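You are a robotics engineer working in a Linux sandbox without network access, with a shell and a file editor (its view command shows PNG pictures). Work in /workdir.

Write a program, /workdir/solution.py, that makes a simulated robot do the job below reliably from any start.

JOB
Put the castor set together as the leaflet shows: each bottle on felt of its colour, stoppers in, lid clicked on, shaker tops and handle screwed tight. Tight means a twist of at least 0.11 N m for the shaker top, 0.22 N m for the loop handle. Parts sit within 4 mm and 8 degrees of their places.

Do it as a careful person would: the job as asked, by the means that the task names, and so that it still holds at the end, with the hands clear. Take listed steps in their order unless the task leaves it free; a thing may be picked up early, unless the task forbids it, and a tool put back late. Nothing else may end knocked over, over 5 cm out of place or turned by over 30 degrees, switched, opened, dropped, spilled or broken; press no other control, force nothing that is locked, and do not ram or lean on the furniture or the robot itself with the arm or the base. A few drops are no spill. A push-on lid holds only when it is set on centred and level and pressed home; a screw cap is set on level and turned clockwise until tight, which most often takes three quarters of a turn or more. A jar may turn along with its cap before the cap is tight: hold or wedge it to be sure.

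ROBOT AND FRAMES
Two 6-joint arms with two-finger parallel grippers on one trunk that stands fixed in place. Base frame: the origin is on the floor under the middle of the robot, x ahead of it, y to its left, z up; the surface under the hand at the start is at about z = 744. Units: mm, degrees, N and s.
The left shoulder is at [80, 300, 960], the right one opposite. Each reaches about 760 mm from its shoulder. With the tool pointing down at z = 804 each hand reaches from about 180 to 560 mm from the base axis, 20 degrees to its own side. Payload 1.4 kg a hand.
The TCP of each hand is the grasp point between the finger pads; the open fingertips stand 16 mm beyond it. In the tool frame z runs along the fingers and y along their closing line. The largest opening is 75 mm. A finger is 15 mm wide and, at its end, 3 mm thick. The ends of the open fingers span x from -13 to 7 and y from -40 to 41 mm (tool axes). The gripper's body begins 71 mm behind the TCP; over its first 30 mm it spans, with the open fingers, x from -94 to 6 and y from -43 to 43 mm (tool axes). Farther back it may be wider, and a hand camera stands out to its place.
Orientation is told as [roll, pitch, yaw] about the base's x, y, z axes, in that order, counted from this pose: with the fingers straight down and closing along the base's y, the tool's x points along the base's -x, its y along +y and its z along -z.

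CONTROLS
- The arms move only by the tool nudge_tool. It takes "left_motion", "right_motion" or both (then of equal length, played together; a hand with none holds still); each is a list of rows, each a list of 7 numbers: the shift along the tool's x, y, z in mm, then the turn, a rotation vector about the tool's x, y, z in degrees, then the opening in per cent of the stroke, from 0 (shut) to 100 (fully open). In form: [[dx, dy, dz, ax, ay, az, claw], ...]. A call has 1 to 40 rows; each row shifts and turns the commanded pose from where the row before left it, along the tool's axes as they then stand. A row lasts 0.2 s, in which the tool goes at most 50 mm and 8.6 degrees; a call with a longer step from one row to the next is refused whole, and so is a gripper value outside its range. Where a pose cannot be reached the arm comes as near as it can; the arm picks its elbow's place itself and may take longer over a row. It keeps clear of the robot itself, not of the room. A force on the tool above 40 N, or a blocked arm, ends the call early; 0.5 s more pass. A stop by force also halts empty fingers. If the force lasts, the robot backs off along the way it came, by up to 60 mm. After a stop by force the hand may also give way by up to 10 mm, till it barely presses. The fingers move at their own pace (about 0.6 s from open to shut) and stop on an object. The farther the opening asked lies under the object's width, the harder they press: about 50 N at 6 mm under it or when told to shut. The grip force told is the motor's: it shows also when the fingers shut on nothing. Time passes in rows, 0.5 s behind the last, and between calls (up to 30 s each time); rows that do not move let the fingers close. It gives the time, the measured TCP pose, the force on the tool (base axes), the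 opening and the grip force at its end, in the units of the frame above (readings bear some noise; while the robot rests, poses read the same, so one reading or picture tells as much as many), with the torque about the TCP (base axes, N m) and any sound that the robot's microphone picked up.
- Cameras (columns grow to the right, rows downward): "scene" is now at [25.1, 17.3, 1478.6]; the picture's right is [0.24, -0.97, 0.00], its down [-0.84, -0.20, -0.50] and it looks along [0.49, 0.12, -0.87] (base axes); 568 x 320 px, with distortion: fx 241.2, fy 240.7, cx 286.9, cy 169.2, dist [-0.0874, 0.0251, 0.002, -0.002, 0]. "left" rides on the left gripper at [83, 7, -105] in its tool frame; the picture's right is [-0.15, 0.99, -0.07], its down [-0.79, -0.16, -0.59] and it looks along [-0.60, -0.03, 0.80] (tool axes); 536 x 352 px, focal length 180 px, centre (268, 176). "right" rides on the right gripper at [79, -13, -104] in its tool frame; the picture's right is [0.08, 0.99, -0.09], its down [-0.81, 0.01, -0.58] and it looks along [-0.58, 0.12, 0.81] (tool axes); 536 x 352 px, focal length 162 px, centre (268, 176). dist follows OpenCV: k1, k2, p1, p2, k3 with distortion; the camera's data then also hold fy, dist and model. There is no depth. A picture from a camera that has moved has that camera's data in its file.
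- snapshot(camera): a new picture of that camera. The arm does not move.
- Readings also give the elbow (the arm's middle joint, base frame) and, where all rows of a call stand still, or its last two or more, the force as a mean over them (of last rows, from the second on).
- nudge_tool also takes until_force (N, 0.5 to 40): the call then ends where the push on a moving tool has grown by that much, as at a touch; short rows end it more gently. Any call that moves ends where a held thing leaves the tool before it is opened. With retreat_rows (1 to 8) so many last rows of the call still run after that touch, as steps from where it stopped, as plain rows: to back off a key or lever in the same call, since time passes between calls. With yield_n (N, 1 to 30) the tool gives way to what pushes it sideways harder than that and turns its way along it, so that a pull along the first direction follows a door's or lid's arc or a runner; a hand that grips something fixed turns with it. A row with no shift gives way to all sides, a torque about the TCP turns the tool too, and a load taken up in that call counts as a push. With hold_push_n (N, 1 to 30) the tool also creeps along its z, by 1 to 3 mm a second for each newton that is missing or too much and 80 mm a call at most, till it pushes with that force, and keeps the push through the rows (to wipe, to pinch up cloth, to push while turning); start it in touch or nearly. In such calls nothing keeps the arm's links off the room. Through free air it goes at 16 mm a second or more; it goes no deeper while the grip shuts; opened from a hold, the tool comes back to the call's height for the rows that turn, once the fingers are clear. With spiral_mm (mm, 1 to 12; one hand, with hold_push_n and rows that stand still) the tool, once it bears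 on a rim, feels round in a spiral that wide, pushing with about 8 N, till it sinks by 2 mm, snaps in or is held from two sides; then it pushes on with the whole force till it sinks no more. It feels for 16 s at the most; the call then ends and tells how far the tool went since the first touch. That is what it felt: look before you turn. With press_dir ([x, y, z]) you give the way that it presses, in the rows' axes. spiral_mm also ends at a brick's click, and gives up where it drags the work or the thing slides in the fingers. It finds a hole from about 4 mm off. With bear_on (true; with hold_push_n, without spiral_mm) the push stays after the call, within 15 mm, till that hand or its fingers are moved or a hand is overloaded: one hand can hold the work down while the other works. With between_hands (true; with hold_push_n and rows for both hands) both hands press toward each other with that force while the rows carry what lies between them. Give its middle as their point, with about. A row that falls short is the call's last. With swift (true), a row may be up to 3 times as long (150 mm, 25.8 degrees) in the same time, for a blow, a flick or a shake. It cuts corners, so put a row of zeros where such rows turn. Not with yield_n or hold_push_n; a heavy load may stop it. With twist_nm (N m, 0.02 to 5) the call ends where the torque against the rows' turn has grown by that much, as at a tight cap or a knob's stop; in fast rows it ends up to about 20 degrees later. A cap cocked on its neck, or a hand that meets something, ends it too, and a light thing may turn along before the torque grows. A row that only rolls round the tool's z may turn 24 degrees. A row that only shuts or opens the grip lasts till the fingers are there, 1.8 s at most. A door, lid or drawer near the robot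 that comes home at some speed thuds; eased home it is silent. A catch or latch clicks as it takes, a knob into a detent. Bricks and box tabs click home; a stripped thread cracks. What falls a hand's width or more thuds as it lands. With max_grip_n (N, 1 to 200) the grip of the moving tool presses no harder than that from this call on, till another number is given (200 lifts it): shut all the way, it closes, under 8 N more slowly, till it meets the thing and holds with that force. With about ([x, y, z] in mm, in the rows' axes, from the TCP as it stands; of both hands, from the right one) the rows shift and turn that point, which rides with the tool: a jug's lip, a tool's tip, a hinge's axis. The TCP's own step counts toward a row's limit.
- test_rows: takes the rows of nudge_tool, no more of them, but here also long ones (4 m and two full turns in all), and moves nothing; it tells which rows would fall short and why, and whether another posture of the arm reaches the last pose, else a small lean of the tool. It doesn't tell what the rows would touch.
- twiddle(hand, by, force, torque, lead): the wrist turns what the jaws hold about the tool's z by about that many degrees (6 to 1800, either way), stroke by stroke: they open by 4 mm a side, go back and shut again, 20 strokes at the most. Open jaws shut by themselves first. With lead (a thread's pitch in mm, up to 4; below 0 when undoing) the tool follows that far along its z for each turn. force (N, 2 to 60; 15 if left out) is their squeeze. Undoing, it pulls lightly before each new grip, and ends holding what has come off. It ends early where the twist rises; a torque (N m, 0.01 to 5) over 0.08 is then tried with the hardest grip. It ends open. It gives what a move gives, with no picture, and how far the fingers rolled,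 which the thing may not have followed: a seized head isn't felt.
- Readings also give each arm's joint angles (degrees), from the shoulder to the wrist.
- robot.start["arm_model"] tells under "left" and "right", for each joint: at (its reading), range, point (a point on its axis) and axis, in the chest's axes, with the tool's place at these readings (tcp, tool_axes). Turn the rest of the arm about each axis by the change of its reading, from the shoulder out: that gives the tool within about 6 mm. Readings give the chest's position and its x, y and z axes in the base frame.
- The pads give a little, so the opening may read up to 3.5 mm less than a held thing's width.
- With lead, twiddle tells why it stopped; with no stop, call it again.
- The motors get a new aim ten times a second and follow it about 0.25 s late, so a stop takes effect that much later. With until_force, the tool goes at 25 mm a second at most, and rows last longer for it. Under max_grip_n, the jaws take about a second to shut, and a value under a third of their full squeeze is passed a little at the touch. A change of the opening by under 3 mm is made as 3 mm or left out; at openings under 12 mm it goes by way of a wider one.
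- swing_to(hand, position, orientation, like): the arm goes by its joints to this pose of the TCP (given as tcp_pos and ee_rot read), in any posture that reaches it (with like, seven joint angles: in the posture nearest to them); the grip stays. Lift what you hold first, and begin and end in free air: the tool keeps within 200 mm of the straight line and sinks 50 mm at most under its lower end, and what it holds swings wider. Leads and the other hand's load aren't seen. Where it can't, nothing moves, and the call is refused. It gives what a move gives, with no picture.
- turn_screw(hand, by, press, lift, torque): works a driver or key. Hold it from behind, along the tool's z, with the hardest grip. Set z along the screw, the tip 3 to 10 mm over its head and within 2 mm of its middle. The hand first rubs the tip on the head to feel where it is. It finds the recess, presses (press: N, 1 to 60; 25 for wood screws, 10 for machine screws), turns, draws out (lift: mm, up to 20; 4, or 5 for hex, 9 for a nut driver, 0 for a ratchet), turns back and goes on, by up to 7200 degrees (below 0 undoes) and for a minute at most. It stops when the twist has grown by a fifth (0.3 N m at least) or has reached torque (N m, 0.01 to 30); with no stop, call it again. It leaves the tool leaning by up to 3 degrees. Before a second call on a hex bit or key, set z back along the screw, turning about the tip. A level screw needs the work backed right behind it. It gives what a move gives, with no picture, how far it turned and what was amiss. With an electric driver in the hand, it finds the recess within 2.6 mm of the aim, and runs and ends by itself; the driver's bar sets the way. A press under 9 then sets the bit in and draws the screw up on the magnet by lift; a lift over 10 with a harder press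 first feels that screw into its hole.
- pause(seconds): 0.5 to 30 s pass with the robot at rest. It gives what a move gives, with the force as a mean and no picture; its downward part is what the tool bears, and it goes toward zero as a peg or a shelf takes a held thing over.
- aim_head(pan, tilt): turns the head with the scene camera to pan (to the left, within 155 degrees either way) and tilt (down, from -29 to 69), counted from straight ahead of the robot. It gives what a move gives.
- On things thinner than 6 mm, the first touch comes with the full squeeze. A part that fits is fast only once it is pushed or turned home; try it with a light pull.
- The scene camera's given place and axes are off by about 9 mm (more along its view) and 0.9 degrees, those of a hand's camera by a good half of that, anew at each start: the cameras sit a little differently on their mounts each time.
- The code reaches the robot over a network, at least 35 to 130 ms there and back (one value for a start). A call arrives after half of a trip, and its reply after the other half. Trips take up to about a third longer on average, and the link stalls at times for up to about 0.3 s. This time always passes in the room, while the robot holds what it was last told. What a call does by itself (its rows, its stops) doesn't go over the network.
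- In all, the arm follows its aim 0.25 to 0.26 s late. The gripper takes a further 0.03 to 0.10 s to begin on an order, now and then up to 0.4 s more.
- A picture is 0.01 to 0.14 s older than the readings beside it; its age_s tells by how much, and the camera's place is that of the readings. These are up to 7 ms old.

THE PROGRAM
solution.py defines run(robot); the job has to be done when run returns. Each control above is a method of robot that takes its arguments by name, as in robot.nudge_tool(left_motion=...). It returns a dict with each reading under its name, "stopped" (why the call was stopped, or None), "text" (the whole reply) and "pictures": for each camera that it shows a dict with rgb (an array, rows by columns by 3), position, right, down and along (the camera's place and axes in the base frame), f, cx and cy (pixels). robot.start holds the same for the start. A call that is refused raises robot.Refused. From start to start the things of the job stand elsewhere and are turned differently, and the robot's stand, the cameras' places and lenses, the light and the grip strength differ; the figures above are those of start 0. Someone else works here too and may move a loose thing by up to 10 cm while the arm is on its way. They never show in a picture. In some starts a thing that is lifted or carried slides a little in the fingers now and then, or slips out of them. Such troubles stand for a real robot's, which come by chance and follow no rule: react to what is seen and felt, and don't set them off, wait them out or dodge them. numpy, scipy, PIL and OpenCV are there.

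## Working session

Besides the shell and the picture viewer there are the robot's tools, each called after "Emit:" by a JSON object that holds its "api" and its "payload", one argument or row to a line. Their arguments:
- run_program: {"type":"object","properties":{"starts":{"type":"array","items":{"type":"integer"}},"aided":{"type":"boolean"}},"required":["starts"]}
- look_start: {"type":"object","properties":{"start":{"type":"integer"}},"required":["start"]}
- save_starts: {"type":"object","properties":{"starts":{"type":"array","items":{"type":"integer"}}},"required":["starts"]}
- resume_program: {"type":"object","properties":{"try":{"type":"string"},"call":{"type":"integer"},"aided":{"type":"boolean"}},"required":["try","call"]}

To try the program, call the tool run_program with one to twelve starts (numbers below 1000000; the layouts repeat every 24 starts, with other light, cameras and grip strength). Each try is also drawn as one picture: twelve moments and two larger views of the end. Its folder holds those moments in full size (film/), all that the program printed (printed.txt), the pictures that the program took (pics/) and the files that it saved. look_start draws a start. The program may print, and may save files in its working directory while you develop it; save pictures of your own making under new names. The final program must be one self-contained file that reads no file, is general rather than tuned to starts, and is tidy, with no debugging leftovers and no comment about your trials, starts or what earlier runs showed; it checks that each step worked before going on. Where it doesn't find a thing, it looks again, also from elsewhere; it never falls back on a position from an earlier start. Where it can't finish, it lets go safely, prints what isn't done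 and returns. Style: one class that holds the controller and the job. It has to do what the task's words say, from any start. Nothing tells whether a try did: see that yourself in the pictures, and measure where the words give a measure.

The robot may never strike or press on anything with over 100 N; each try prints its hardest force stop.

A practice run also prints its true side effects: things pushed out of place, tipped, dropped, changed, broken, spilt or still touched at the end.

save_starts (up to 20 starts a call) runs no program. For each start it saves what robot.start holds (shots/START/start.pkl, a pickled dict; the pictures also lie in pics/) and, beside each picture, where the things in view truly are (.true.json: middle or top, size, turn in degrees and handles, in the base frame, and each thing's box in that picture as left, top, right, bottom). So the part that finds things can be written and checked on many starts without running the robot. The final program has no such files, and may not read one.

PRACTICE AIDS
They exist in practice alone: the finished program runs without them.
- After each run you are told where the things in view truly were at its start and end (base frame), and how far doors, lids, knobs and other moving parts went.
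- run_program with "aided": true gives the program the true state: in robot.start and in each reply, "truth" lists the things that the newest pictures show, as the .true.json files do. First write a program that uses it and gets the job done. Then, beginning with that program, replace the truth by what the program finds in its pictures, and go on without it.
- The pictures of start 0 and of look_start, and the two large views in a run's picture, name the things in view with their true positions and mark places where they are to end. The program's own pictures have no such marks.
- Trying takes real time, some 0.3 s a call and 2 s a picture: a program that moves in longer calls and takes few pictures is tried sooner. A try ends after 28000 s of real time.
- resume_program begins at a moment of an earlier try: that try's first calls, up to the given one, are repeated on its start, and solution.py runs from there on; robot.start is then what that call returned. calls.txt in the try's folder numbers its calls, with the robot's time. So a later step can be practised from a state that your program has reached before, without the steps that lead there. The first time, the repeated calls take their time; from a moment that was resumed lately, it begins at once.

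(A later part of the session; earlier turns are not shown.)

```bash
cd /workdir && cat src/d_shapes.py src/e_fit.py src/f_find.py
```

```text
# ---------------------------------------------------------------- the parts' shapes
# A shape has convex pieces, which fill its space; its outline is drawn from solids and wires.

MAP_STEP = 2.0
WORK_AREA = ((210, -520), (830, 660))
LEAFLET = (420, 315)
TABLE_DEPTH = 450.0                                       # how far the table reaches in front of the leaflet
LOOP, LOOP_WIDTH, LOOP_WIRE = 112.0, 51.2, 7.6            # the handle's loop: height of its middle, and size
KNOB, KNOB_WIDTH = 21.5, 13.0                             # the lid's knob
SOCKETS = (vec(-70, 0, 0), vec(-10, 0, 0))
SEATS = {name: 55 * bearing(72.0 * i) for i, name in enumerate(("yellow", "red", "white", "blue", "green"))}


def circle(radius, z, centre=(0, 0, 0), count=24):
    return bearing(np.arange(count) * 360 / count) * radius + UP * z + centre


def hoop(section, centre=(0, 0, 0), count=48):
    """A round wire whose cross-section has the given (radius, height) corners."""
    return np.stack([circle(r, z, centre, count) for r, z in section], 1)


def hoop_pieces(wire):
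    return [np.vstack([wire[i - 4], wire[i]]) for i in range(0, len(wire), 4)]


def lathe(profile, centre=(0, 0, 0)):
    """Convex pieces of a turned body; the profile lists (radius, height) from the foot up."""
    return [np.vstack([circle(*low, centre), circle(*high, centre)]) for low, high in zip(profile, profile[1:])]


def box(*spans):
    return np.array(list(itertools.product(*spans)), float)


def spread(area, step, z):
    """A level grid over an area given by its lower and upper corner."""
    return box(*[np.arange(low, high + 1e-6, step) for low, high in zip(*area)], [z])


def skin_of(pieces, spacing=3.0):
    """Points that cover the surface of convex pieces."""
    points = []
    for piece in pieces:
        for corners in piece[ConvexHull(piece, qhull_options="QJ").simplices]:
            n = int(length(corners - np.roll(corners, 1, 0)).max() / spacing) + 1
            a, b = np.triu_indices(n + 1)
            points.append(np.c_[a, b - a, n - b] @ corners / n)
    return thinned(np.vstack(points), spacing)


def thinned(points, spacing):
    return points[np.unique(np.floor(points / spacing) @ [1, 1e3, 1e6], return_index=True)[1]]


def make_shape(profile, wires=(), more=(), solids=None):
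    pieces = lathe(profile) + list(more)
    skin = skin_of(pieces)
    return Record(pieces=pieces, solids=lathe(profile) if solids is None else solids, wires=list(wires), skin=skin,
                  profile=np.array(profile, float), height=skin[:, 2].max(), radius=length(skin[:, :2]).max())


def frame_shape():
    rings = [hoop([(20.3, 0), (20.3, 7.2), (24.2, 8.7), (24.2, 0)], seat) for seat in SEATS.values()]
    tops = [ring[:, 1:3] for ring in rings]
    spokes = [np.linspace(seat * 0.26, seat * 0.55, 8)[:, None] + np.cross(UP, unit(seat)) * [[3.2], [-3.2]] + UP * 7
              for seat in SEATS.values()]
    return make_shape([(13.5, 0), (13.5, 8), (11.7, 16), (12, 27.3)], tops + spokes + [hoop([(4.5, 26)], count=16),
                      hoop([(12, 27)], count=24)], [piece for ring in rings for piece in hoop_pieces(ring)])


def stand_shape():
    column = [(14, 15), (7, 26), (10, 34), (8, 39), (12, 43), (12, 45), (3.8, 45.1), (3.8, 83)]
    plate = [(90, 0), (90, 7), (85, 15)]
    felts = [hoop([(19.5, 20.7)], seat) for seat in SEATS.values()]
    rims = [lathe([(23.5, 15), (22, 23)], seat)[0] for seat in SEATS.values()]
    shape = make_shape(column, felts + [hoop(plate[1:], count=96)], lathe(plate) + rims, lathe(column)[-3:])
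    return shape


def holder_shape():
    board = box((-100, 100), (-30, 30), (0, 12))
    sockets = [lathe([(11, 12), (11, 28)], at)[0] for at in SOCKETS]
    return make_shape([(1, 0), (1, 12)], [hoop([(6.8, 28)], at, 32) for at in SOCKETS],
                      [board, box((57, 63), (-3, 3), (12, 22))] + sockets, [board[1::2]])


def handle_shape():
    section = circle(LOOP_WIRE / 2, 0, count=8)[:, :2] + [(LOOP_WIDTH - LOOP_WIRE) / 2, 0]
    loop = hoop(section)[..., [0, 2, 1]] + UP * LOOP
    return make_shape([(12, 0), (12, 13), (7, 16), (6, 48), (11, 58), (11, 69), (5.5, 80), (4.5, 88)], [loop],
                      hoop_pieces(loop))


SHAPES = {
    "stand": stand_shape(),
    "frame": frame_shape(),
    "bottle": make_shape([(19, 0), (19, 58), (10, 86), (10, 104)], [hoop([(6.5, 104)])]),
    "shaker": make_shape([(19, 0), (19, 60), (12, 72), (12, 90)], [hoop([(8.5, 90)])]),
    "jar": make_shape([(19, 0), (19, 60), (15, 65), (15, 82)], [hoop([(12, 82)])]),
    "stopper": make_shape([(6, 0), (6.5, 14), (9.8, 15), (9.8, 19), (7, 22), (11, 27), (10.5, 38), (4.5, 45)]),
    "top": make_shape([(15.7, 0), (15.5, 13), (14.3, 17), (11, 20.5), (6, 23)]),
    "lid": make_shape([(19, 0), (18.5, 13.5), (15, 18), (3, 22), (6.5, 27.5), (2.5, 33)], [hoop([(18.3, 13.5)])]),
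    "handle": handle_shape(),
    "holder": holder_shape(),
}


# ---------------------------------------------------------------- fitting outlines to pictures

EDGE_UNIT = 8192.0                                        # a full edge, in the whole numbers in which edges are kept


def sample(image, pixels):
    """Bilinear look-up; zero outside the image."""
    flat = np.ascontiguousarray(pixels, np.float32).reshape(-1, 2)
    grid = np.resize(flat, (-(-len(flat) // 1024), 1024, 2))
    values = cv2.remap(image, grid, None, cv2.INTER_LINEAR).reshape((-1,) + image.shape[2:])
    return values[:len(flat)].reshape(pixels.shape[:-1] + image.shape[2:])


def edge_field(view, blur):
    """Edge direction as a doubled angle, scaled by the edge's strength against its surroundings."""
    if blur not in view.edges:
        rgb = cv2.GaussianBlur(np.sqrt(view.rgb.astype(np.float32) + 8), (0, 0), blur)
        grey = rgb.mean(2, keepdims=True)
        mixed = grey + 2.0 * (rgb - grey)
        gx, gy = cv2.Scharr(mixed, -1, 1, 0) / 32, cv2.Scharr(mixed, -1, 0, 1) / 32
        xx, xy, yy = (gx * gx).mean(2), (gx * gy).mean(2), (gy * gy).mean(2)
        strength = np.sqrt(xx + yy) + 1e-6
        around = cv2.GaussianBlur(cv2.dilate(strength, np.ones((5, 5))), (0, 0), 1.5 * blur)
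        gain = EDGE_UNIT * view.clear / (strength * (around + 0.12 / blur))
        view.edges[blur] = np.int16(np.dstack([xx - yy, 2 * xy]) * gain[..., None])
    return view.edges[blur]


def hull_of(view, points):
    """A convex piece as the view sees it, or None where it is not in front of the camera."""
    pixels = project(view, points)
    front = pixels[:, 0] > -1e4
    if front.sum() < 3:
        return None
    points, pixels = points[front], pixels[front]
    order = cv2.convexHull(pixels.astype(np.float32), returnPoints=False).ravel()
    corners = pixels[order]
    sides = np.roll(corners, -1, 0) - corners
    normals = unit(sides[:, ::-1] * [1, -1])
    return Record(points=points[order], corners=corners, sides=length(sides), normals=normals,
                  offsets=(normals * corners).sum(1), depth=length(points.mean(0) - view.pose[:3, 3]))


def hulls_of(view, pieces, pose):
    return [hull for hull in (hull_of(view, apply(pose, piece)) for piece in pieces) if hull]


def outside(hull, pixels):
    return (pixels @ hull.normals.T - hull.offsets).max(1)


def paint(view, hulls, grow=0):
    mask = np.zeros(view.rgb.shape[:2], np.uint8)
    for hull in hulls:
        cv2.fillConvexPoly(mask, np.round(hull.corners * 8).astype(np.int32), 1, cv2.LINE_8, 3)
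    return cv2.dilate(mask, np.ones((2 * grow + 1, 2 * grow + 1))) > 0


def outline(view, shape, pose, covers=()):
    """Visible points of a shape's silhouette and wires, with their normals in the picture."""
    hulls = hulls_of(view, shape.solids, pose)
    points, normals = [np.zeros((0, 3))], [np.zeros((0, 2))]
    for hull in hulls:
        run = np.r_[0, np.cumsum(hull.sides)]
        at = np.arange(0, run[-1] - 0.1, max(1.5, run[-1] / 120))
        side = np.searchsorted(run, at, "right") - 1
        share = ((at - run[side]) / hull.sides[side])[:, None]
        along = hull.points[side] * (1 - share) + np.roll(hull.points, -1, 0)[side] * share
        beyond = project(view, along) + 0.2 * hull.normals[side]
        bare = np.ones(len(along), bool)
        for other in hulls:
            bare &= outside(other, beyond) > 0
        points.append(along[bare])
        normals.append(hull.normals[side][bare])
    for wire in shape.wires:
        wire = apply(pose, wire)
        pixels = project(view, wire)
        across = unit(np.gradient(pixels.mean(1), axis=0))[:, ::-1] * [1, -1]
        for side in (1, -1)[:wire.shape[1]]:
            along = wire[np.arange(len(wire)), (side * (pixels * across[:, None]).sum(2)).argmax(1)]
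            bare = np.ones(len(along), bool)
            for hull in hulls if wire.shape[1] > 1 else ():
                bare &= (outside(hull, project(view, along)) > 0) | (length(along - view.pose[:3, 3]) < hull.depth)
            points.append(along[bare])
            normals.append(across[bare])
    points, normals = np.vstack(points), np.vstack(normals)
    if not len(points):
        return points, normals
    pixels, depth = project(view, points), length(points - view.pose[:3, 3])
    seen = sample(view.clear, pixels) > 0
    for hull in covers:
        seen &= (outside(hull, pixels) > 1) | (depth < hull.depth)
    return points[seen], normals[seen]


def agreement(view, points, normals, changes, blur):
    """How well the edges lie along an outline, summed over its points, after each of many changes of pose."""
    if not len(points):
        return np.zeros(len(changes))
    camera = (inverse(view.pose) @ changes)[:, :3].astype(np.float32)
    local = camera.reshape(-1, 4) @ np.c_[points, np.ones(len(points))].T.astype(np.float32)
    x, y, z = np.swapaxes(local.reshape(len(changes), 3, -1), 0, 1)
    gain = np.float32(view.f) / np.maximum(z, 1)
    field = cv2.remap(edge_field(view, blur), x * gain + float(view.centre[0]), y * gain + float(view.centre[1]),
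                      cv2.INTER_LINEAR)
    nx, ny = normals.T.astype(np.float32)
    return np.float32(field).reshape(len(changes), -1) @ np.c_[nx * nx - ny * ny, 2 * nx * ny].ravel() / EDGE_UNIT


def covers_in(view, things):
    return [hull for thing in things for hull in hulls_of(view, thing.shape.pieces, thing.pose)]


def support(view, shape, pose, others=()):
    """The mean edge agreement of a shape in one view, give or take 2 mm; None if too little of it is in sight."""
    points, normals = outline(view, shape, pose, covers_in(view, others))
    moves = pose_of(box(*[np.linspace(-2, 2, 7)] * 2, [0]) @ view.pose[:3, :3].T)
    return agreement(view, points, normals, moves, 0.75).max() / len(points) if len(points) > 20 else None


def fit_shape(views, shape, pose, reach, others=(), pivot=None, axes=np.eye(3), trust=0.0):
    """Moves a shape until its outline lies on the edges of all views.

    reach holds how far to search: shift along and turn about the axes, and per cent of size.
    trust is what a change by the whole reach costs.  The score is the mean edge agreement.
    """
    reach = np.r_[reach, np.zeros(7 - len(reach))].astype(float)
    pivot = pose[:3, 3] if pivot is None else pivot
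    covers = [covers_in(view, others) for view in views]
    random = np.random.default_rng(0)

    def changes(steps):
        turn = Rotation.from_rotvec(steps[:, 3:6] @ axes.T, degrees=True).as_matrix()
        change = np.tile(np.eye(4), (len(steps), 1, 1))
        change[:, :3, :3] = turn * (1 + steps[:, 6, None, None] / 100)
        change[:, :3, 3] = pivot + steps[:, :3] @ axes.T - change[:, :3, :3] @ pivot
        return change

    def scorer(step, blur, most):
        base = changes(step[None])[0]
        outlines = [outline(view, shape, base @ pose, cover) for view, cover in zip(views, covers)]
        count = sum(len(points) for points, _ in outlines)
        skip = count // most + 1

        def scores(steps):
            change = changes(steps) @ inverse(base)
            return sum(agreement(view, points[::skip], normals[::skip], change, blur)
                       for view, (points, normals) in zip(views, outlines)) * skip / max(count, 30)
        return scores, count

    def cost(steps):
        return trust * ((steps / np.maximum(reach, 1e-9)) ** 2).sum(1)

    crowd = np.vstack([np.zeros(7), random.uniform(-1, 1, (1500, 7)) * reach])
    best = crowd[:1]
    for blur, rounds in ((1.6, (40, 30, 20)), (0.75, (25, 20, 15, 12)), (0.75, (12, 10, 10, 8))):
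        scores, count = scorer(best[0], blur, 600 if blur > 1 else 2000)
        for kept in rounds:
            best = crowd[np.argsort(cost(crowd) - scores(crowd))[:kept]]
            a, b, c = best[random.integers(kept, size=(3, 300))]
            jitter = random.normal(size=(300, 7)) * reach * random.uniform(0, 0.06 * blur ** 2, (300, 1))
            crowd = np.vstack([best, np.clip(a + (b - c) * random.uniform(0, 1, (300, 1)) + jitter, -reach, reach)])
    return Record(pose=changes(best[:1])[0] @ pose, step=best[0], score=scores(best[:1])[0], count=count)


# ---------------------------------------------------------------- finding things

def best_views(views, spot, count=12):
    if not views:
        raise RuntimeError("no picture could be taken")
    worth = np.array([sight(view.tool, spot) if view.arm else 1 for view in views]) + 1e-6
    return [views[i] for i in np.argsort(-worth)[:count] if worth[i] > 0.15 * worth.max()]


def overhead(views, z):
    """A view from straight above, merged from the others at one height; it also tells where the table is bare."""
    spots = spread(WORK_AREA, MAP_STEP, z)
    rows = len(np.unique(spots[:, 0]))
    middle = (np.abs(spots[:, :2] - [470, 50]) < [140, 400]).all(1)
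    colour, odd, weight = 0, 0.02, 0.02
    for view in views:
        pixels = project(view, spots)
        trust = sample(view.clear, pixels) * np.minimum(280 / length(spots - view.pose[:3, 3]), 1) ** 3
        if np.count_nonzero(trust) > 1000:
            seen = sample(np.log(view.rgb + np.float32(12)), pixels)
            off = seen - np.median(seen[np.argsort(trust * (1 + 9 * middle))[-min(np.count_nonzero(trust), 25000):]], 0)
            odd += trust * np.minimum(length(2.5 * off - 1.5 * off.mean(1, keepdims=True)) / 0.8, 1)
            colour, weight = colour + trust[:, None] * seen, weight + trust
    rgb = np.clip(np.exp((colour + 0.08) / weight[:, None]) - 12, 0, 255).astype(np.uint8).reshape(rows, -1, 3)
    height = 20000.0
    return Record(rgb=rgb, odd=(odd / weight).astype(np.float32).reshape(rows, -1), arm=None, edges={},
                  clear=np.ones(rgb.shape[:2], np.uint8), f=height / MAP_STEP, centre=np.zeros(2),
                  pose=pose_of(spots[0] + UP * height, [[0, 1, 0], [1, 0, 0], [0, 0, -1]]))


def hues(rgb):
    """How much colours look like each of the felts' colours."""
    r, g, b = np.moveaxis(np.log(np.asarray(rgb, np.float32) + 12), -1, 0)
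    high, low = np.maximum, np.minimum
    return {"yellow": low(r, g) - b - abs(r - g - 0.1), "red": r - high(g, b) - 0.1, "blue": b - high(r, g),
            "green": g - high(r, b) + 0.1, "white": 0.4 - np.ptp([r, g, b], axis=0)}


def colour_at(views, points):
    seen = [sample(view.rgb, pixels)[sample(view.clear, pixels) > 0]
            for view in best_views(views, points[0]) for pixels in [project(view, points)]]
    return np.median(np.vstack(seen + [np.zeros(3)]), 0)


def scan(views, shape, axes, spots):
    """Edge agreement of a shape that is turned one way, at each of many spots."""
    scores = np.zeros(len(spots))
    tiles = np.floor(spots[:, :2] / (130 if views[0].arm else 300)) @ [1, 100]
    for here in (tiles == tile for tile in np.unique(tiles)):
        middle, count = spots[here].mean(0), 10
        moves = pose_of(spots[here] - middle)
        for view in best_views(views, middle):
            points, normals = outline(view, shape, pose_of(middle, axes))
            skip = len(points) // (50 if view.arm else 140) + 1
            scores[here] += agreement(view, points[::skip], normals[::skip], moves, 1.6)
            count += len(points) / skip
        scores[here] /= count
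    return scores


def peaks(spots, scores, count, apart):
    """Indices of the best spots that lie apart from each other."""
    scores, found = scores.copy(), []
    while len(found) < count and len(scores) and scores.max() > -np.inf:
        found.append(scores.argmax())
        scores[length((spots - spots[found[-1]])[:, :2]) < apart] = -np.inf
    return found


def rough_poses(views, kind, scale, spots, count, lying=False):
    """The likeliest poses of a kind of part, upright or lying, at spots on the surface that bears it."""
    shape, way = SHAPES[kind], WAYS[kind]
    rest = lying_pose(kind) if lying else np.eye(4)
    period = 360 if lying else 360 / way.symmetry
    yaws = np.arange(0, period, 250 / max(shape.radius, lying * shape.height / 2.5)) if period > 20 else [0]
    poses = [pose_of(np.zeros(3), rotation(UP * yaw) * scale) @ rest for yaw in yaws]
    if len(yaws) > 1:
        views = [overhead(views, spots[0, 2] + (shape.radius if lying and kind != "handle" else 9) * scale)]
    scores = np.array([scan(views, shape, pose[:3, :3], spots + pose[:3, 3]) for pose in poses])
    return [shifted(poses[scores[:, i].argmax()], spots[i]) for i in peaks(spots, scores.max(0), count, 22)]


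def refine(views, kind, pose, others, reach=4.0):
    """Fits a part near a pose, leaving it the freedom that it has where it rests."""
    shape, fit = SHAPES[kind], Record(pose=pose)
    views = best_views(views, middle_of(kind, pose), 14)
    if upright(pose):
        return fit_shape(views, shape, pose, [reach, reach, 4, 0, 0, 4 * (WAYS[kind].symmetry < ROUND)], others, trust=0.02)
    roll = 35 * (kind == "handle")
    for span in ([reach + 2, 10, reach + 2, 12, 7, roll], [3, 3, 3, 4, 3, roll / 2]):
        fit = fit_shape(views, shape, fit.pose, span, others, apply(fit.pose, UP * 0.7 * shape.height),
                        orthonormal(fit.pose[:3, :3]), 0.01)
    return fit


def split_view(view, shape, pose, others):
    """Masks a held part in a view, and adds a view of that part in the tool's frame."""
    hulls, depth = hulls_of(view, shape.pieces, pose), length(pose[:3, 3] - view.pose[:3, 3])
    hidden = paint(view, [hull for hull in covers_in(view, others) if hull.depth < depth])
    view.in_hand = Record(**{**vars(view), "edges": {}, "pose": inverse(view.tool) @ view.pose, "clear": view.clear * ~hidden})
    view.clear = view.clear * ~paint(view, hulls, 2)


def fit_in_hand(views, kind, grip, doubted):
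    """How a part sits between the pads.  The simplest account that fits is taken: as before, slid, or swung too."""
    views, axis = [view.in_hand for view in views], unit(grip[:3, 2])
    axes = np.eye(3) if abs(axis[1]) > 0.3 else orthonormal(np.c_[np.cross([0, 1, 0], axis), [0, 1, 0], axis])
    lean, roll = {"handle": (12, 30), "frame": (2, 4)}.get(kind, (1, 0))
    fits = [fit_shape(views, SHAPES[kind], grip, reach, (), PAD, axes, 0.02)
            for reach in ([1.2, 0.8, 1.2], [1, 0.8, 14, lean, 0, roll], [4, 1.5, 14, lean, 14, roll])]
    fits[0].pose = grip
    enough = (0.9 if doubted or kind in ("handle", "frame") else 0.72) * max(fit.score for fit in fits) - 0.03
    return next(fit for fit in fits[kind == "handle":] + fits if fit.score > enough or fit.score < 0.05)


def body_colour(views, pose):
    """Which bottle this is.  White takes on the light's cast and the blue is pale, so these two get a lead."""
    likeness = hues(colour_at(views, apply(pose, circle(8, 35, count=8))))
    return max(likeness, key=lambda name: likeness[name] + 0.22 * (name in ("white", "blue")))


def skin_now(thing):
    return apply(thing.pose, thing.shape.skin)


def free_spots(spots, bodies, gap):
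    """Those spots that lie at least a gap outside the ground plan of each of the bodies."""
    for points in bodies:
        sides = ConvexHull(points[:, :2], qhull_options="QJ").equations
        spots = spots[(spots[:, :2] @ sides[:, :2].T + sides[:, 2]).max(1) > gap]
    return spots


def find_stand(views, spots, scale=None):
    """The stand is where four strong colours lie on a ring; the blue one tells how it is turned."""
    top = overhead(views, spots[0, 2] + 18)
    colours = hues(cv2.GaussianBlur(top.rgb, (0, 0), 4))
    radius = length(SEATS["blue"]) * (scale or 1)
    ring = cv2.circle(np.zeros((61, 61), np.uint8), (30, 30), int(radius / MAP_STEP), 1, 1)
    around = [cv2.dilate(colours[name], ring) for name in SEATS if name != "white"]
    foot = spots[sample(np.min(around, 0) + np.mean(around, 0), project(top, spots)).argmax()]
    yaws = np.arange(0.0, 360, 3)
    yaw = yaws[sample(colours["blue"], project(top, foot + radius * bearing(yaws))).argmax()] - heading(SEATS["blue"])
    fit = Record(pose=pose_of(foot, rotation(UP * yaw) * (scale or 1)))
    for reach in [[12, 12, 3, 0, 0, 10]] if scale else [[10, 10, 16, 0, 0, 8, 10], [3, 3, 3, 1.5, 1.5, 2, 2]]:
        fit = fit_shape(best_views(views, foot, 16), SHAPES["stand"], fit.pose, reach)
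    return fit
```

```bash
cd /workdir && cat src/g_parts.py src/m_control.py
```

```text
# ---------------------------------------------------------------- how the parts are handled

PAD = vec(-2, 0, 9)                                       # middle of the finger pads' ends, in the tool's frame
HOVER = pose_of([0, 0, -45])                              # where the hand comes from and goes to
LIFT = 25.0
PROBES = np.vstack([np.zeros(3), circle(2.0, 0, count=6), circle(4.0, 0, count=12)])
# pitch and travel of a thread; rows: how many rows of a stroke lie between two readings of the twist; press: the push
# (N) while turning; tight: the twist (N m, with a margin) that is asked for, as the mean of so many readings.
THREADS = {"top": Record(pitch=1.7, travel=5.3, rows=6, press=15, tight=0.165, readings=4),
           "handle": Record(pitch=1.3, travel=6.3, rows=3, press=2, tight=0.36, readings=1)}
IDLE_TWIST = 0.1                                          # what the arm's friction adds to a reading of the twist
STROKE_STEP = 3.75
TRIES = 9
ROUND = 24                                                # a round part is tried in so many turns
PARTS = {"stand": "stand", "frame": "frame", "holder": "holder", "yellow bottle": "bottle", "red bottle": "bottle",
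         "blue jar": "jar", "white shaker": "shaker", "green shaker": "shaker", "handle": "handle", "lid": "lid",
         "top 1": "top", "top 2": "top", "stopper 1": "stopper", "stopper 2": "stopper"}
# What goes on what, in the leaflet's order.
STEPS = {"frame": "stand", "yellow bottle": "frame", "red bottle": "frame", "blue jar": "frame",
         "white shaker": "frame", "green shaker": "frame", "stopper 1": "yellow bottle", "stopper 2": "red bottle",
         "top 1": "white shaker", "top 2": "green shaker", "lid": "blue jar", "handle": "frame"}
# Kinds that look alike are searched for together; the larger come first.
LOOKALIKES = [("frame",), ("holder",), ("bottle", "shaker", "jar"), ("handle",), ("lid", "top", "stopper")]
# symmetry: like turns about its axis; least_score: edge agreement that counts as seen; weight in N;
# tips: the fingertips' height over its foot; width: its width there; seat: its foot's height over the foot of
# what it goes on; depth: how far it goes in to get there; press: the force (N) that sets it on.
WAYS = {kind: Record(**dict(zip("symmetry least_score weight tips width seat depth press".split(), values)))
        for kind, values in {
            "stand": (1, 0.25, 11.0, 50, 8, 0, 0, 0),
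            "holder": (1, 0.3, 0, 0, 0, 0, 0, 0),
            "frame": (5, 0.22, 3.5, 14, 24, 45.5, 38, 4),
            "bottle": (ROUND, 0.15, 1.1, 87, 20, -29.5, 38, 4),
            "shaker": (ROUND, 0.18, 1.1, 73, 24, -29.5, 38, 4),
            "jar": (ROUND, 0.18, 1.1, 66, 30, -29.5, 38, 4),
            "stopper": (ROUND, 0.16, 0.3, 23, 22, 89, 15, 23),
            "top": (ROUND, 0.3, 0.3, 3.5, 31, 85.3, 4.7, 4),
            "lid": (ROUND, 0.3, 0.3, 3.5, 38, 71.5, 10.5, 22),
            "handle": (2, 0.28, 1.0, 53, 22, 34.2, 3.3, 4)}.items()}


def rigid(pose):
    return pose_of(pose[:3, 3], orthonormal(pose[:3, :3]))


def plumb(pose):
    return pose_of(pose[:3, 3], rotation(turn_between(unit(pose[:3, 2]), UP)) @ pose[:3, :3])


def lean_of(pose):
    return np.degrees(np.arctan2(length(pose[:2, 2]), pose[2, 2]))


def upright(pose):
    return lean_of(pose) < 35


def middle_of(kind, pose):
    return apply(pose, UP * SHAPES[kind].height / 2)


def spins(angles):
    return pose_of(np.zeros(3), rotation(np.multiply.outer(angles, UP)))


def lying_pose(kind):
    """How a part of scale 1 lies on its side at the origin."""
    shape = SHAPES[kind]
    height, radius, tilt = (LOOP, 9.3, 91.7) if kind == "handle" else (shape.height / 2, shape.radius, 90)
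    return pose_of(UP * radius, rotation([tilt, 0, 0])) @ pose_of(-UP * height)


def net_twists(thing):
    """The twists that were read while a part was turned, less what they read while it ran freely."""
    twists = np.array(thing.twists)
    return twists - np.median(twists[twists < 2 * IDLE_TWIST])


def grips_about(tips, tilts, azimuths):
    """Tool poses about an upright axis, by tilt and azimuth, whose fingertips reach down to a height."""
    tilt, azimuth = box(tilts, azimuths).T
    axes = tool_axes(azimuth, tilt)
    return pose_of((tips + np.abs(axes[:, 2]) @ [8, 0, 7])[:, None] * UP - axes @ PAD, axes)


@functools.lru_cache(None)
def grip_sites(kind, scale):
    """The places by which a part can be carried: its width there, a cost, and the tool poses in the part's frame."""
    way, tilts = WAYS[kind], np.r_[-60:131:10, 35, 44, 47, 53, 56, 125].astype(float)
    azimuths = np.linspace(0, 360 / way.symmetry, round(ROUND / way.symmetry), endpoint=False)
    sites = [(way.width * scale, 0, grips_about(way.tips * scale, tilts, azimuths))]
    if kind == "handle":                                  # by its bulb, or by its loop as if that were a flat ring
        ring = pose_of(UP * LOOP * scale, rotation([-90, 0, 0]))
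        sites = [(sites[0][0], 0, sites[0][2] @ pose_of([0, 0, -3])),
                 (LOOP_WIDTH * scale, 8, ring @ grips_about(-4.5, tilts[abs(tilts - 20) < 45], np.arange(0.0, 360, 15)))]
    skin, free = cKDTree(SHAPES[kind].skin * scale), []
    for width, cost, poses in sites:
        balls = gripper_balls(width + 12)
        gaps = [[(skin.query(apply(pose, balls[:, :3] + back * HOVER[:3, 3]))[0] - balls[:, 3]).min()
                 for back in (0, 0.3, 0.6)] for pose in poses]
        free.append((width, cost, poses[np.min(gaps, 1) > 2.5]))
    return free


class CastorJob:
    """Controls both arms and does the job.  A step that cannot go on raises RuntimeError."""

    def __init__(self, robot):
        self.robot = robot
        self.mishaps = (RuntimeError, ValueError, robot.Refused)
        self.arms = {hand: make_arm(robot.start, hand) for hand in HANDS}
        self.reading = robot.start
        self.sounds = ""
        self.random = np.random.default_rng(1)
        self.table, self.scale = 744.0, 1.0
        self.things = {name: Record(name=name, kind=kind, shape=SHAPES[kind], pose=None, last_pose=None,
                                    fast=False, done=False, tries=0, twists=[IDLE_TWIST] * 4)
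                       for name, kind in PARTS.items()}
        self.views = []
        self.back = vec(-1, 0, 0, -500)
        self.scenery = skin_of([box((100, 178), (-520, 520), (790, 895))] + [
            lathe([(55, -20), (55, 90)], arm.points[0])[0] for arm in self.arms.values()], 12)

    # ------------------------------------------------------------ moving the arms

    def note(self, reading):
        self.reading = reading
        self.sounds += reading["text"]
        for arm in self.arms.values():
            arm.motors, arm.opening = read_motors(arm, reading), reading[arm.hand + "_grip_width"]

    def drive(self, arm, aims, still=0):
        """Gives the motors one aim per row.  Returns False if the robot cut the motion short."""
        rows = []
        for arm.aim in aims:
            start, end = arm.command, chain(arm, arm.aim)[0]
            step = inverse(start) @ end
            count = int(max(length(step[:3, 3]) / 49, length(turn_of(step[:3, :3])) / 8.5)) + 1
            for pose in blend(start, end, np.arange(1, count + 1) / count):
                step = inverse(arm.command) @ pose
                shift, turn = step[:3, 3].round(1), turn_of(step[:3, :3]).round(2)   # the robot takes them no finer
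                arm.command = arm.command @ pose_of(shift, rotation(turn))
                rows.append([*shift, *turn])
        rows = [[*map(float, row), float(100 * arm.claw / FULL_OPENING)] for row in rows + [[0] * 6] * still]
        whole = True
        while rows and whole:
            self.note(self.robot.nudge_tool(**{arm.hand + "_motion": rows[:40]}))
            rows = rows[40:]
            if self.reading["stopped"] or any(word in self.reading["text"] for word in ("out of reach", "would meet")):
                self.take_command()
                whole = False
        if arm.held and arm.opening < 4:
            self.carried(arm)[2, 3] = self.table
            thing, arm.held = arm.held, None
            expect_weight(arm, 0)
            self.lose(thing, "has slipped out of the fingers")
        return whole

    def take_command(self):
        """Makes the commanded poses known again after the robot has changed them."""
        for hand, arm in self.arms.items():
            arm.aim, arm.command = arm.motors.copy(), read_pose(self.reading, hand)
            self.note(self.robot.swing_to(hand=hand, position=self.reading[hand + "_tcp_pos"],
                                          orientation=self.reading[hand + "_ee_rot"]))

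    def follow(self, arm, path, still=2, force=0.0, free=True):
        """Moves through link angles, one set per row, with each motor leading by its friction."""
        aims, reached, run = [], joints_now(arm), np.zeros(6)
        for q in path:
            moves = np.abs(q - reached) > np.where(arm.way * (q - reached) > 0, 0.03, 0.15)
            way = np.where(moves, np.sign(q - reached), arm.way)
            run = run * (way == arm.way) + moves * np.abs(q - reached)
            arm.way, reached = way, np.where(moves, q, reached)
            lead = way * friction(arm, q) * np.where(run > 0, 1, HOLDING_LEAD)
            aims.append(aim_for(arm, q, lead + (push_lag(arm, q, -UP * force, PAD) if force else 0)))
        doubt = min(np.abs(path[-1] - joints_now(arm)).max() / 20, 1)
        arm.lag_doubt += doubt * np.diag(np.r_[np.full(6, 0.04), 0.04, 0.1, 0.1, 0.1, 0.05, 0.05, 0] ** 2)
        done = self.drive(arm, aims, still)
        if done and free and still:
            learn_lags(arm, run > RUN_UP)
        return done

    def glide(self, arm, goal, speed=8.0, **options):
        """Moves the tool along a straight line, at about that many mm per row."""
        now = tool_now(arm)
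        far = max(length(goal[:3, 3] - now[:3, 3]), 3 * length(turn_of(goal[:3, :3] @ now[:3, :3].T)))
        path = solve_joints(arm, blend(now, goal, eased(far / speed)), -3)
        if np.isnan(path).any():
            raise RuntimeError("a pose is out of reach")
        return self.follow(arm, path, **options)

    def settle(self, arm, goal, local=PAD, within=1.0, tries=7, fresh=False):
        """Brings a point of the tool to within so many mm sideways of where the goal has it.

        A sticking joint makes no small steps, so the joints that are off back away and come again.
        """
        q = solve_joints(arm, goal, -3)
        if np.isnan(q[0]):
            raise RuntimeError("a pose is out of reach")
        jac = tool_jacobian(arm, q, local)
        step, allowed = run_up(jac), vec(within, within, within + 0.7, 1.2, 1.2, 1.2)
        for attempt in range(tries):
            now = joints_now(arm)
            off = sum(group * (length(jac @ ((q - now) * group) / allowed) > 1 or fresh and not attempt)
                      for group in (PITCH_JOINTS, ~PITCH_JOINTS)) > 0
            if not off.any():
                break
            arm.way = np.where(off, np.sign(step), arm.way)
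            lead = arm.way * friction(arm, q)
            aims = [aim_for(arm, np.where(off, q - step * back, now), lead * np.where(off, side, HOLDING_LEAD))
                    for back, side in ((1, -1), (1, -1), (1, 1), (0, 1))]
            if self.drive(arm, aims, 2):
                learn_lags(arm, off)
        return jac @ (q - joints_now(arm))

    def bear(self, arm, force=0.0, still=1):
        """Presses down with a force without moving; with none, the arm rests on its friction."""
        q = joints_now(arm)
        aim = aim_for(arm, q, push_lag(arm, q, -UP * force, PAD) + self.holding_lead(arm) * ~PITCH_JOINTS)
        self.drive(arm, np.linspace(arm.aim, aim, 2 + int(force / 8))[1:], still)

    def holding_lead(self, arm):
        return HOLDING_LEAD * arm.way * friction(arm, arm.motors)

    def dip(self, arm, depth):
        """Lowers the tool by the shoulder alone, which keeps it on its line."""
        q, lead = joints_now(arm), self.holding_lead(arm)
        rate = tool_jacobian(arm, q)[2, 1]
        q[1] -= depth / rate
        for extra in (0.1, 0.5, 1.0):
            arm.way[1], lead[1] = 1, friction(arm, q)[1] + extra
            if not self.drive(arm, [aim_for(arm, q, lead)], 1) or (joints_now(arm)[1] - q[1]) * rate < 1:
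                break

    def press(self, arm, tool, force, push=2.0):
        """Pushes down along the upright through a tool pose, harder while nothing gives; returns the height left."""
        left = tool_now(arm)[2, 3] - tool[2, 3]
        while push < force + 3 and left > -7 and "heard: snap" not in self.sounds:
            q, lower = solve_joints(arm, shifted(tool, np.outer([left, left - 1], UP)), -3)
            if np.isnan(q + lower).any() or length(apply(tool_now(arm), PAD)[:2] - apply(tool, PAD)[:2]) > 8:
                break
            arm.way = np.where(PITCH_JOINTS, np.sign(lower - q), arm.way)
            lead = arm.way * friction(arm, q) * PRESSING_LEAD + push_lag(arm, q, -UP * min(push, force), PAD)
            if not self.drive(arm, [aim_for(arm, q, lead)]):
                break
            before, left = left, tool_now(arm)[2, 3] - tool[2, 3]
            push += 3 * (before - left < 0.8)
        return left

    def set_claw(self, arm, opening):
        arm.claw = float(np.clip(opening, 0, FULL_OPENING))
        self.drive(arm, [], 2)

    # ------------------------------------------------------------ keeping clear

    def obstacles(self, arm, *without, more=()):
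        """All that an arm could touch; the other arm gives way to it unless that holds something."""
        other = self.arms[OTHER[arm.hand]]
        centres, radii = arm_balls(other, (joints_now(other) if other.held else PARKED)[None], other.opening)
        shell = unit(box(*[(-1, -0.3, 0.3, 1)] * 3))
        clouds = [skin_now(thing) for thing in self.known(arm.held, *without)]
        clouds += [apply(thing.last_pose, thing.shape.skin) for thing in self.lost()]
        return cKDTree(np.vstack(clouds + [*more, self.scenery, *(centres[0, :, None] + radii[:, None, None] * shell)[radii > 9]]))

    def clearance(self, arm, path, obstacles, opening, cargo=()):
        """Room around the arm at each set of link angles; -1000 where these are out of reach."""
        room = np.full(path.shape[:-1], -1000.0)
        valid = ~np.isnan(path[..., 0])
        if valid.any():
            centres, radii = arm_balls(arm, path[valid], opening, cargo)
            gaps = np.minimum(obstacles.query(centres, 1, 0.05, distance_upper_bound=70)[0],
                              centres[..., 2] - self.table + TABLE_LEEWAY)
            room[valid] = (gaps - radii).min(1)
        return room

    def floor(self, arm):
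        """The height above which an arm meets no loose part, wherever that has got to."""
        return 10 + max(self.table + thing.shape.height * self.scale if thing.pose is None else skin_now(thing)[:, 2].max()
                        for thing in self.things.values() if not thing.done and thing is not arm.held)

    def waypoints(self, arm, q, more):
        """Link angles above and beside a given set, through which a way may lead; some more are drawn at random."""
        inwards = -bearing(q[0] * arm.axes[0, 2])
        shifts = np.vstack([DETOURS, self.random.uniform([10, -40, -90], [190, 130, 90], (more, 3))])
        nodes = solve_joints(arm, shifted(tool_at(arm, q), shifts @ [UP, inwards, np.cross(UP, inwards)]))
        return np.vstack([nodes[~np.isnan(nodes[:, 0])], np.r_[q[0], PARKED[1:]]])

    def find_route(self, arm, goal, more, caution):
        """Corner points, as link angles, of the shortest free way to the goal, if there is one."""
        ends, opening = np.array([joints_now(arm), goal]), arm.opening if arm.held else arm.claw
        obstacles, cargo = self.obstacles(arm), cargo_of(arm)
        nodes = np.vstack([self.waypoints(arm, q, more) for q in ends])
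        nodes = np.vstack([ends, nodes[self.clearance(arm, nodes, obstacles, opening, cargo) > 10 * caution]])
        tips = tool_at(arm, ends)[:, :3, 3]
        room = np.minimum(self.clearance(arm, ends, obstacles, opening, cargo), 14 * caution)
        cost = length((nodes[:, None] - nodes) * SWING) + 3
        floor, risk, checked = self.floor(arm), 0.4 if len(self.known()) == len(PARTS) else 2, set()
        while len(checked) < 300:
            before, route = dijkstra(cost, indices=0, return_predecessors=True)[1], [1]
            if before[1] < 0:
                break
            while route[0]:
                route.insert(0, before[route[0]])
            if checked >= set(zip(route, route[1:])):
                return nodes[route]
            leg = min(set(zip(route, route[1:])) - checked)
            checked.add(leg)
            path = np.linspace(*nodes[list(leg)], int(cost[leg] / 1.7) + 2)
            way = tool_at(arm, path)[:, :3, 3]
            needed = (room - 2 + 0.3 * caution * np.maximum(length(way[:, None] - tips) - 25, 0)).min(1)
            centres, radii = arm_balls(arm, path[1:], opening, cargo)
            # Loose things may have been moved, so ways that pass over all of them are preferred.
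            cost[leg] += risk * length(np.diff(way[:, :2], axis=0))[(centres[..., 2] - radii).min(1) < floor].sum()
            if (self.clearance(arm, path, obstacles, opening, cargo) < np.minimum(needed, 28 * caution)).any():
                cost[leg] = cost[leg[::-1]] = np.inf
        return None

    def travel(self, arm, goal, still=3, needed=True):
        """Takes the arm to link angles or a tool pose, around whatever is in the way."""
        other = self.arms[OTHER[arm.hand]]
        if goal is not PARKED and not other.held:
            self.park(other)
        goal = goal if goal.ndim == 1 else solve_joints(arm, goal, 0)
        routes = (self.find_route(arm, goal, *effort) for effort in ((0, 1), (24, 0.7), (24, 0.3)) if not np.isnan(goal[0]))
        corners = next((route for route in routes if route is not None), None)
        if corners is None:
            if needed:
                raise RuntimeError("there is no free way for the %s arm" % arm.hand)
            return False
        path = np.vstack([a + (b - a) * eased(length((b - a) * SWING) / 5)[:, None] for a, b in zip(corners, corners[1:])])
        if not self.follow(arm, path, still):
            self.follow(arm, path[length(path - joints_now(arm)).argmin()::-1][:4])
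            raise RuntimeError("the %s arm was stopped on its way" % arm.hand)
        return True

    def park(self, arm):
        if np.abs(joints_now(arm) - PARKED).max() > 6:
            self.travel(arm, PARKED, 0)
```

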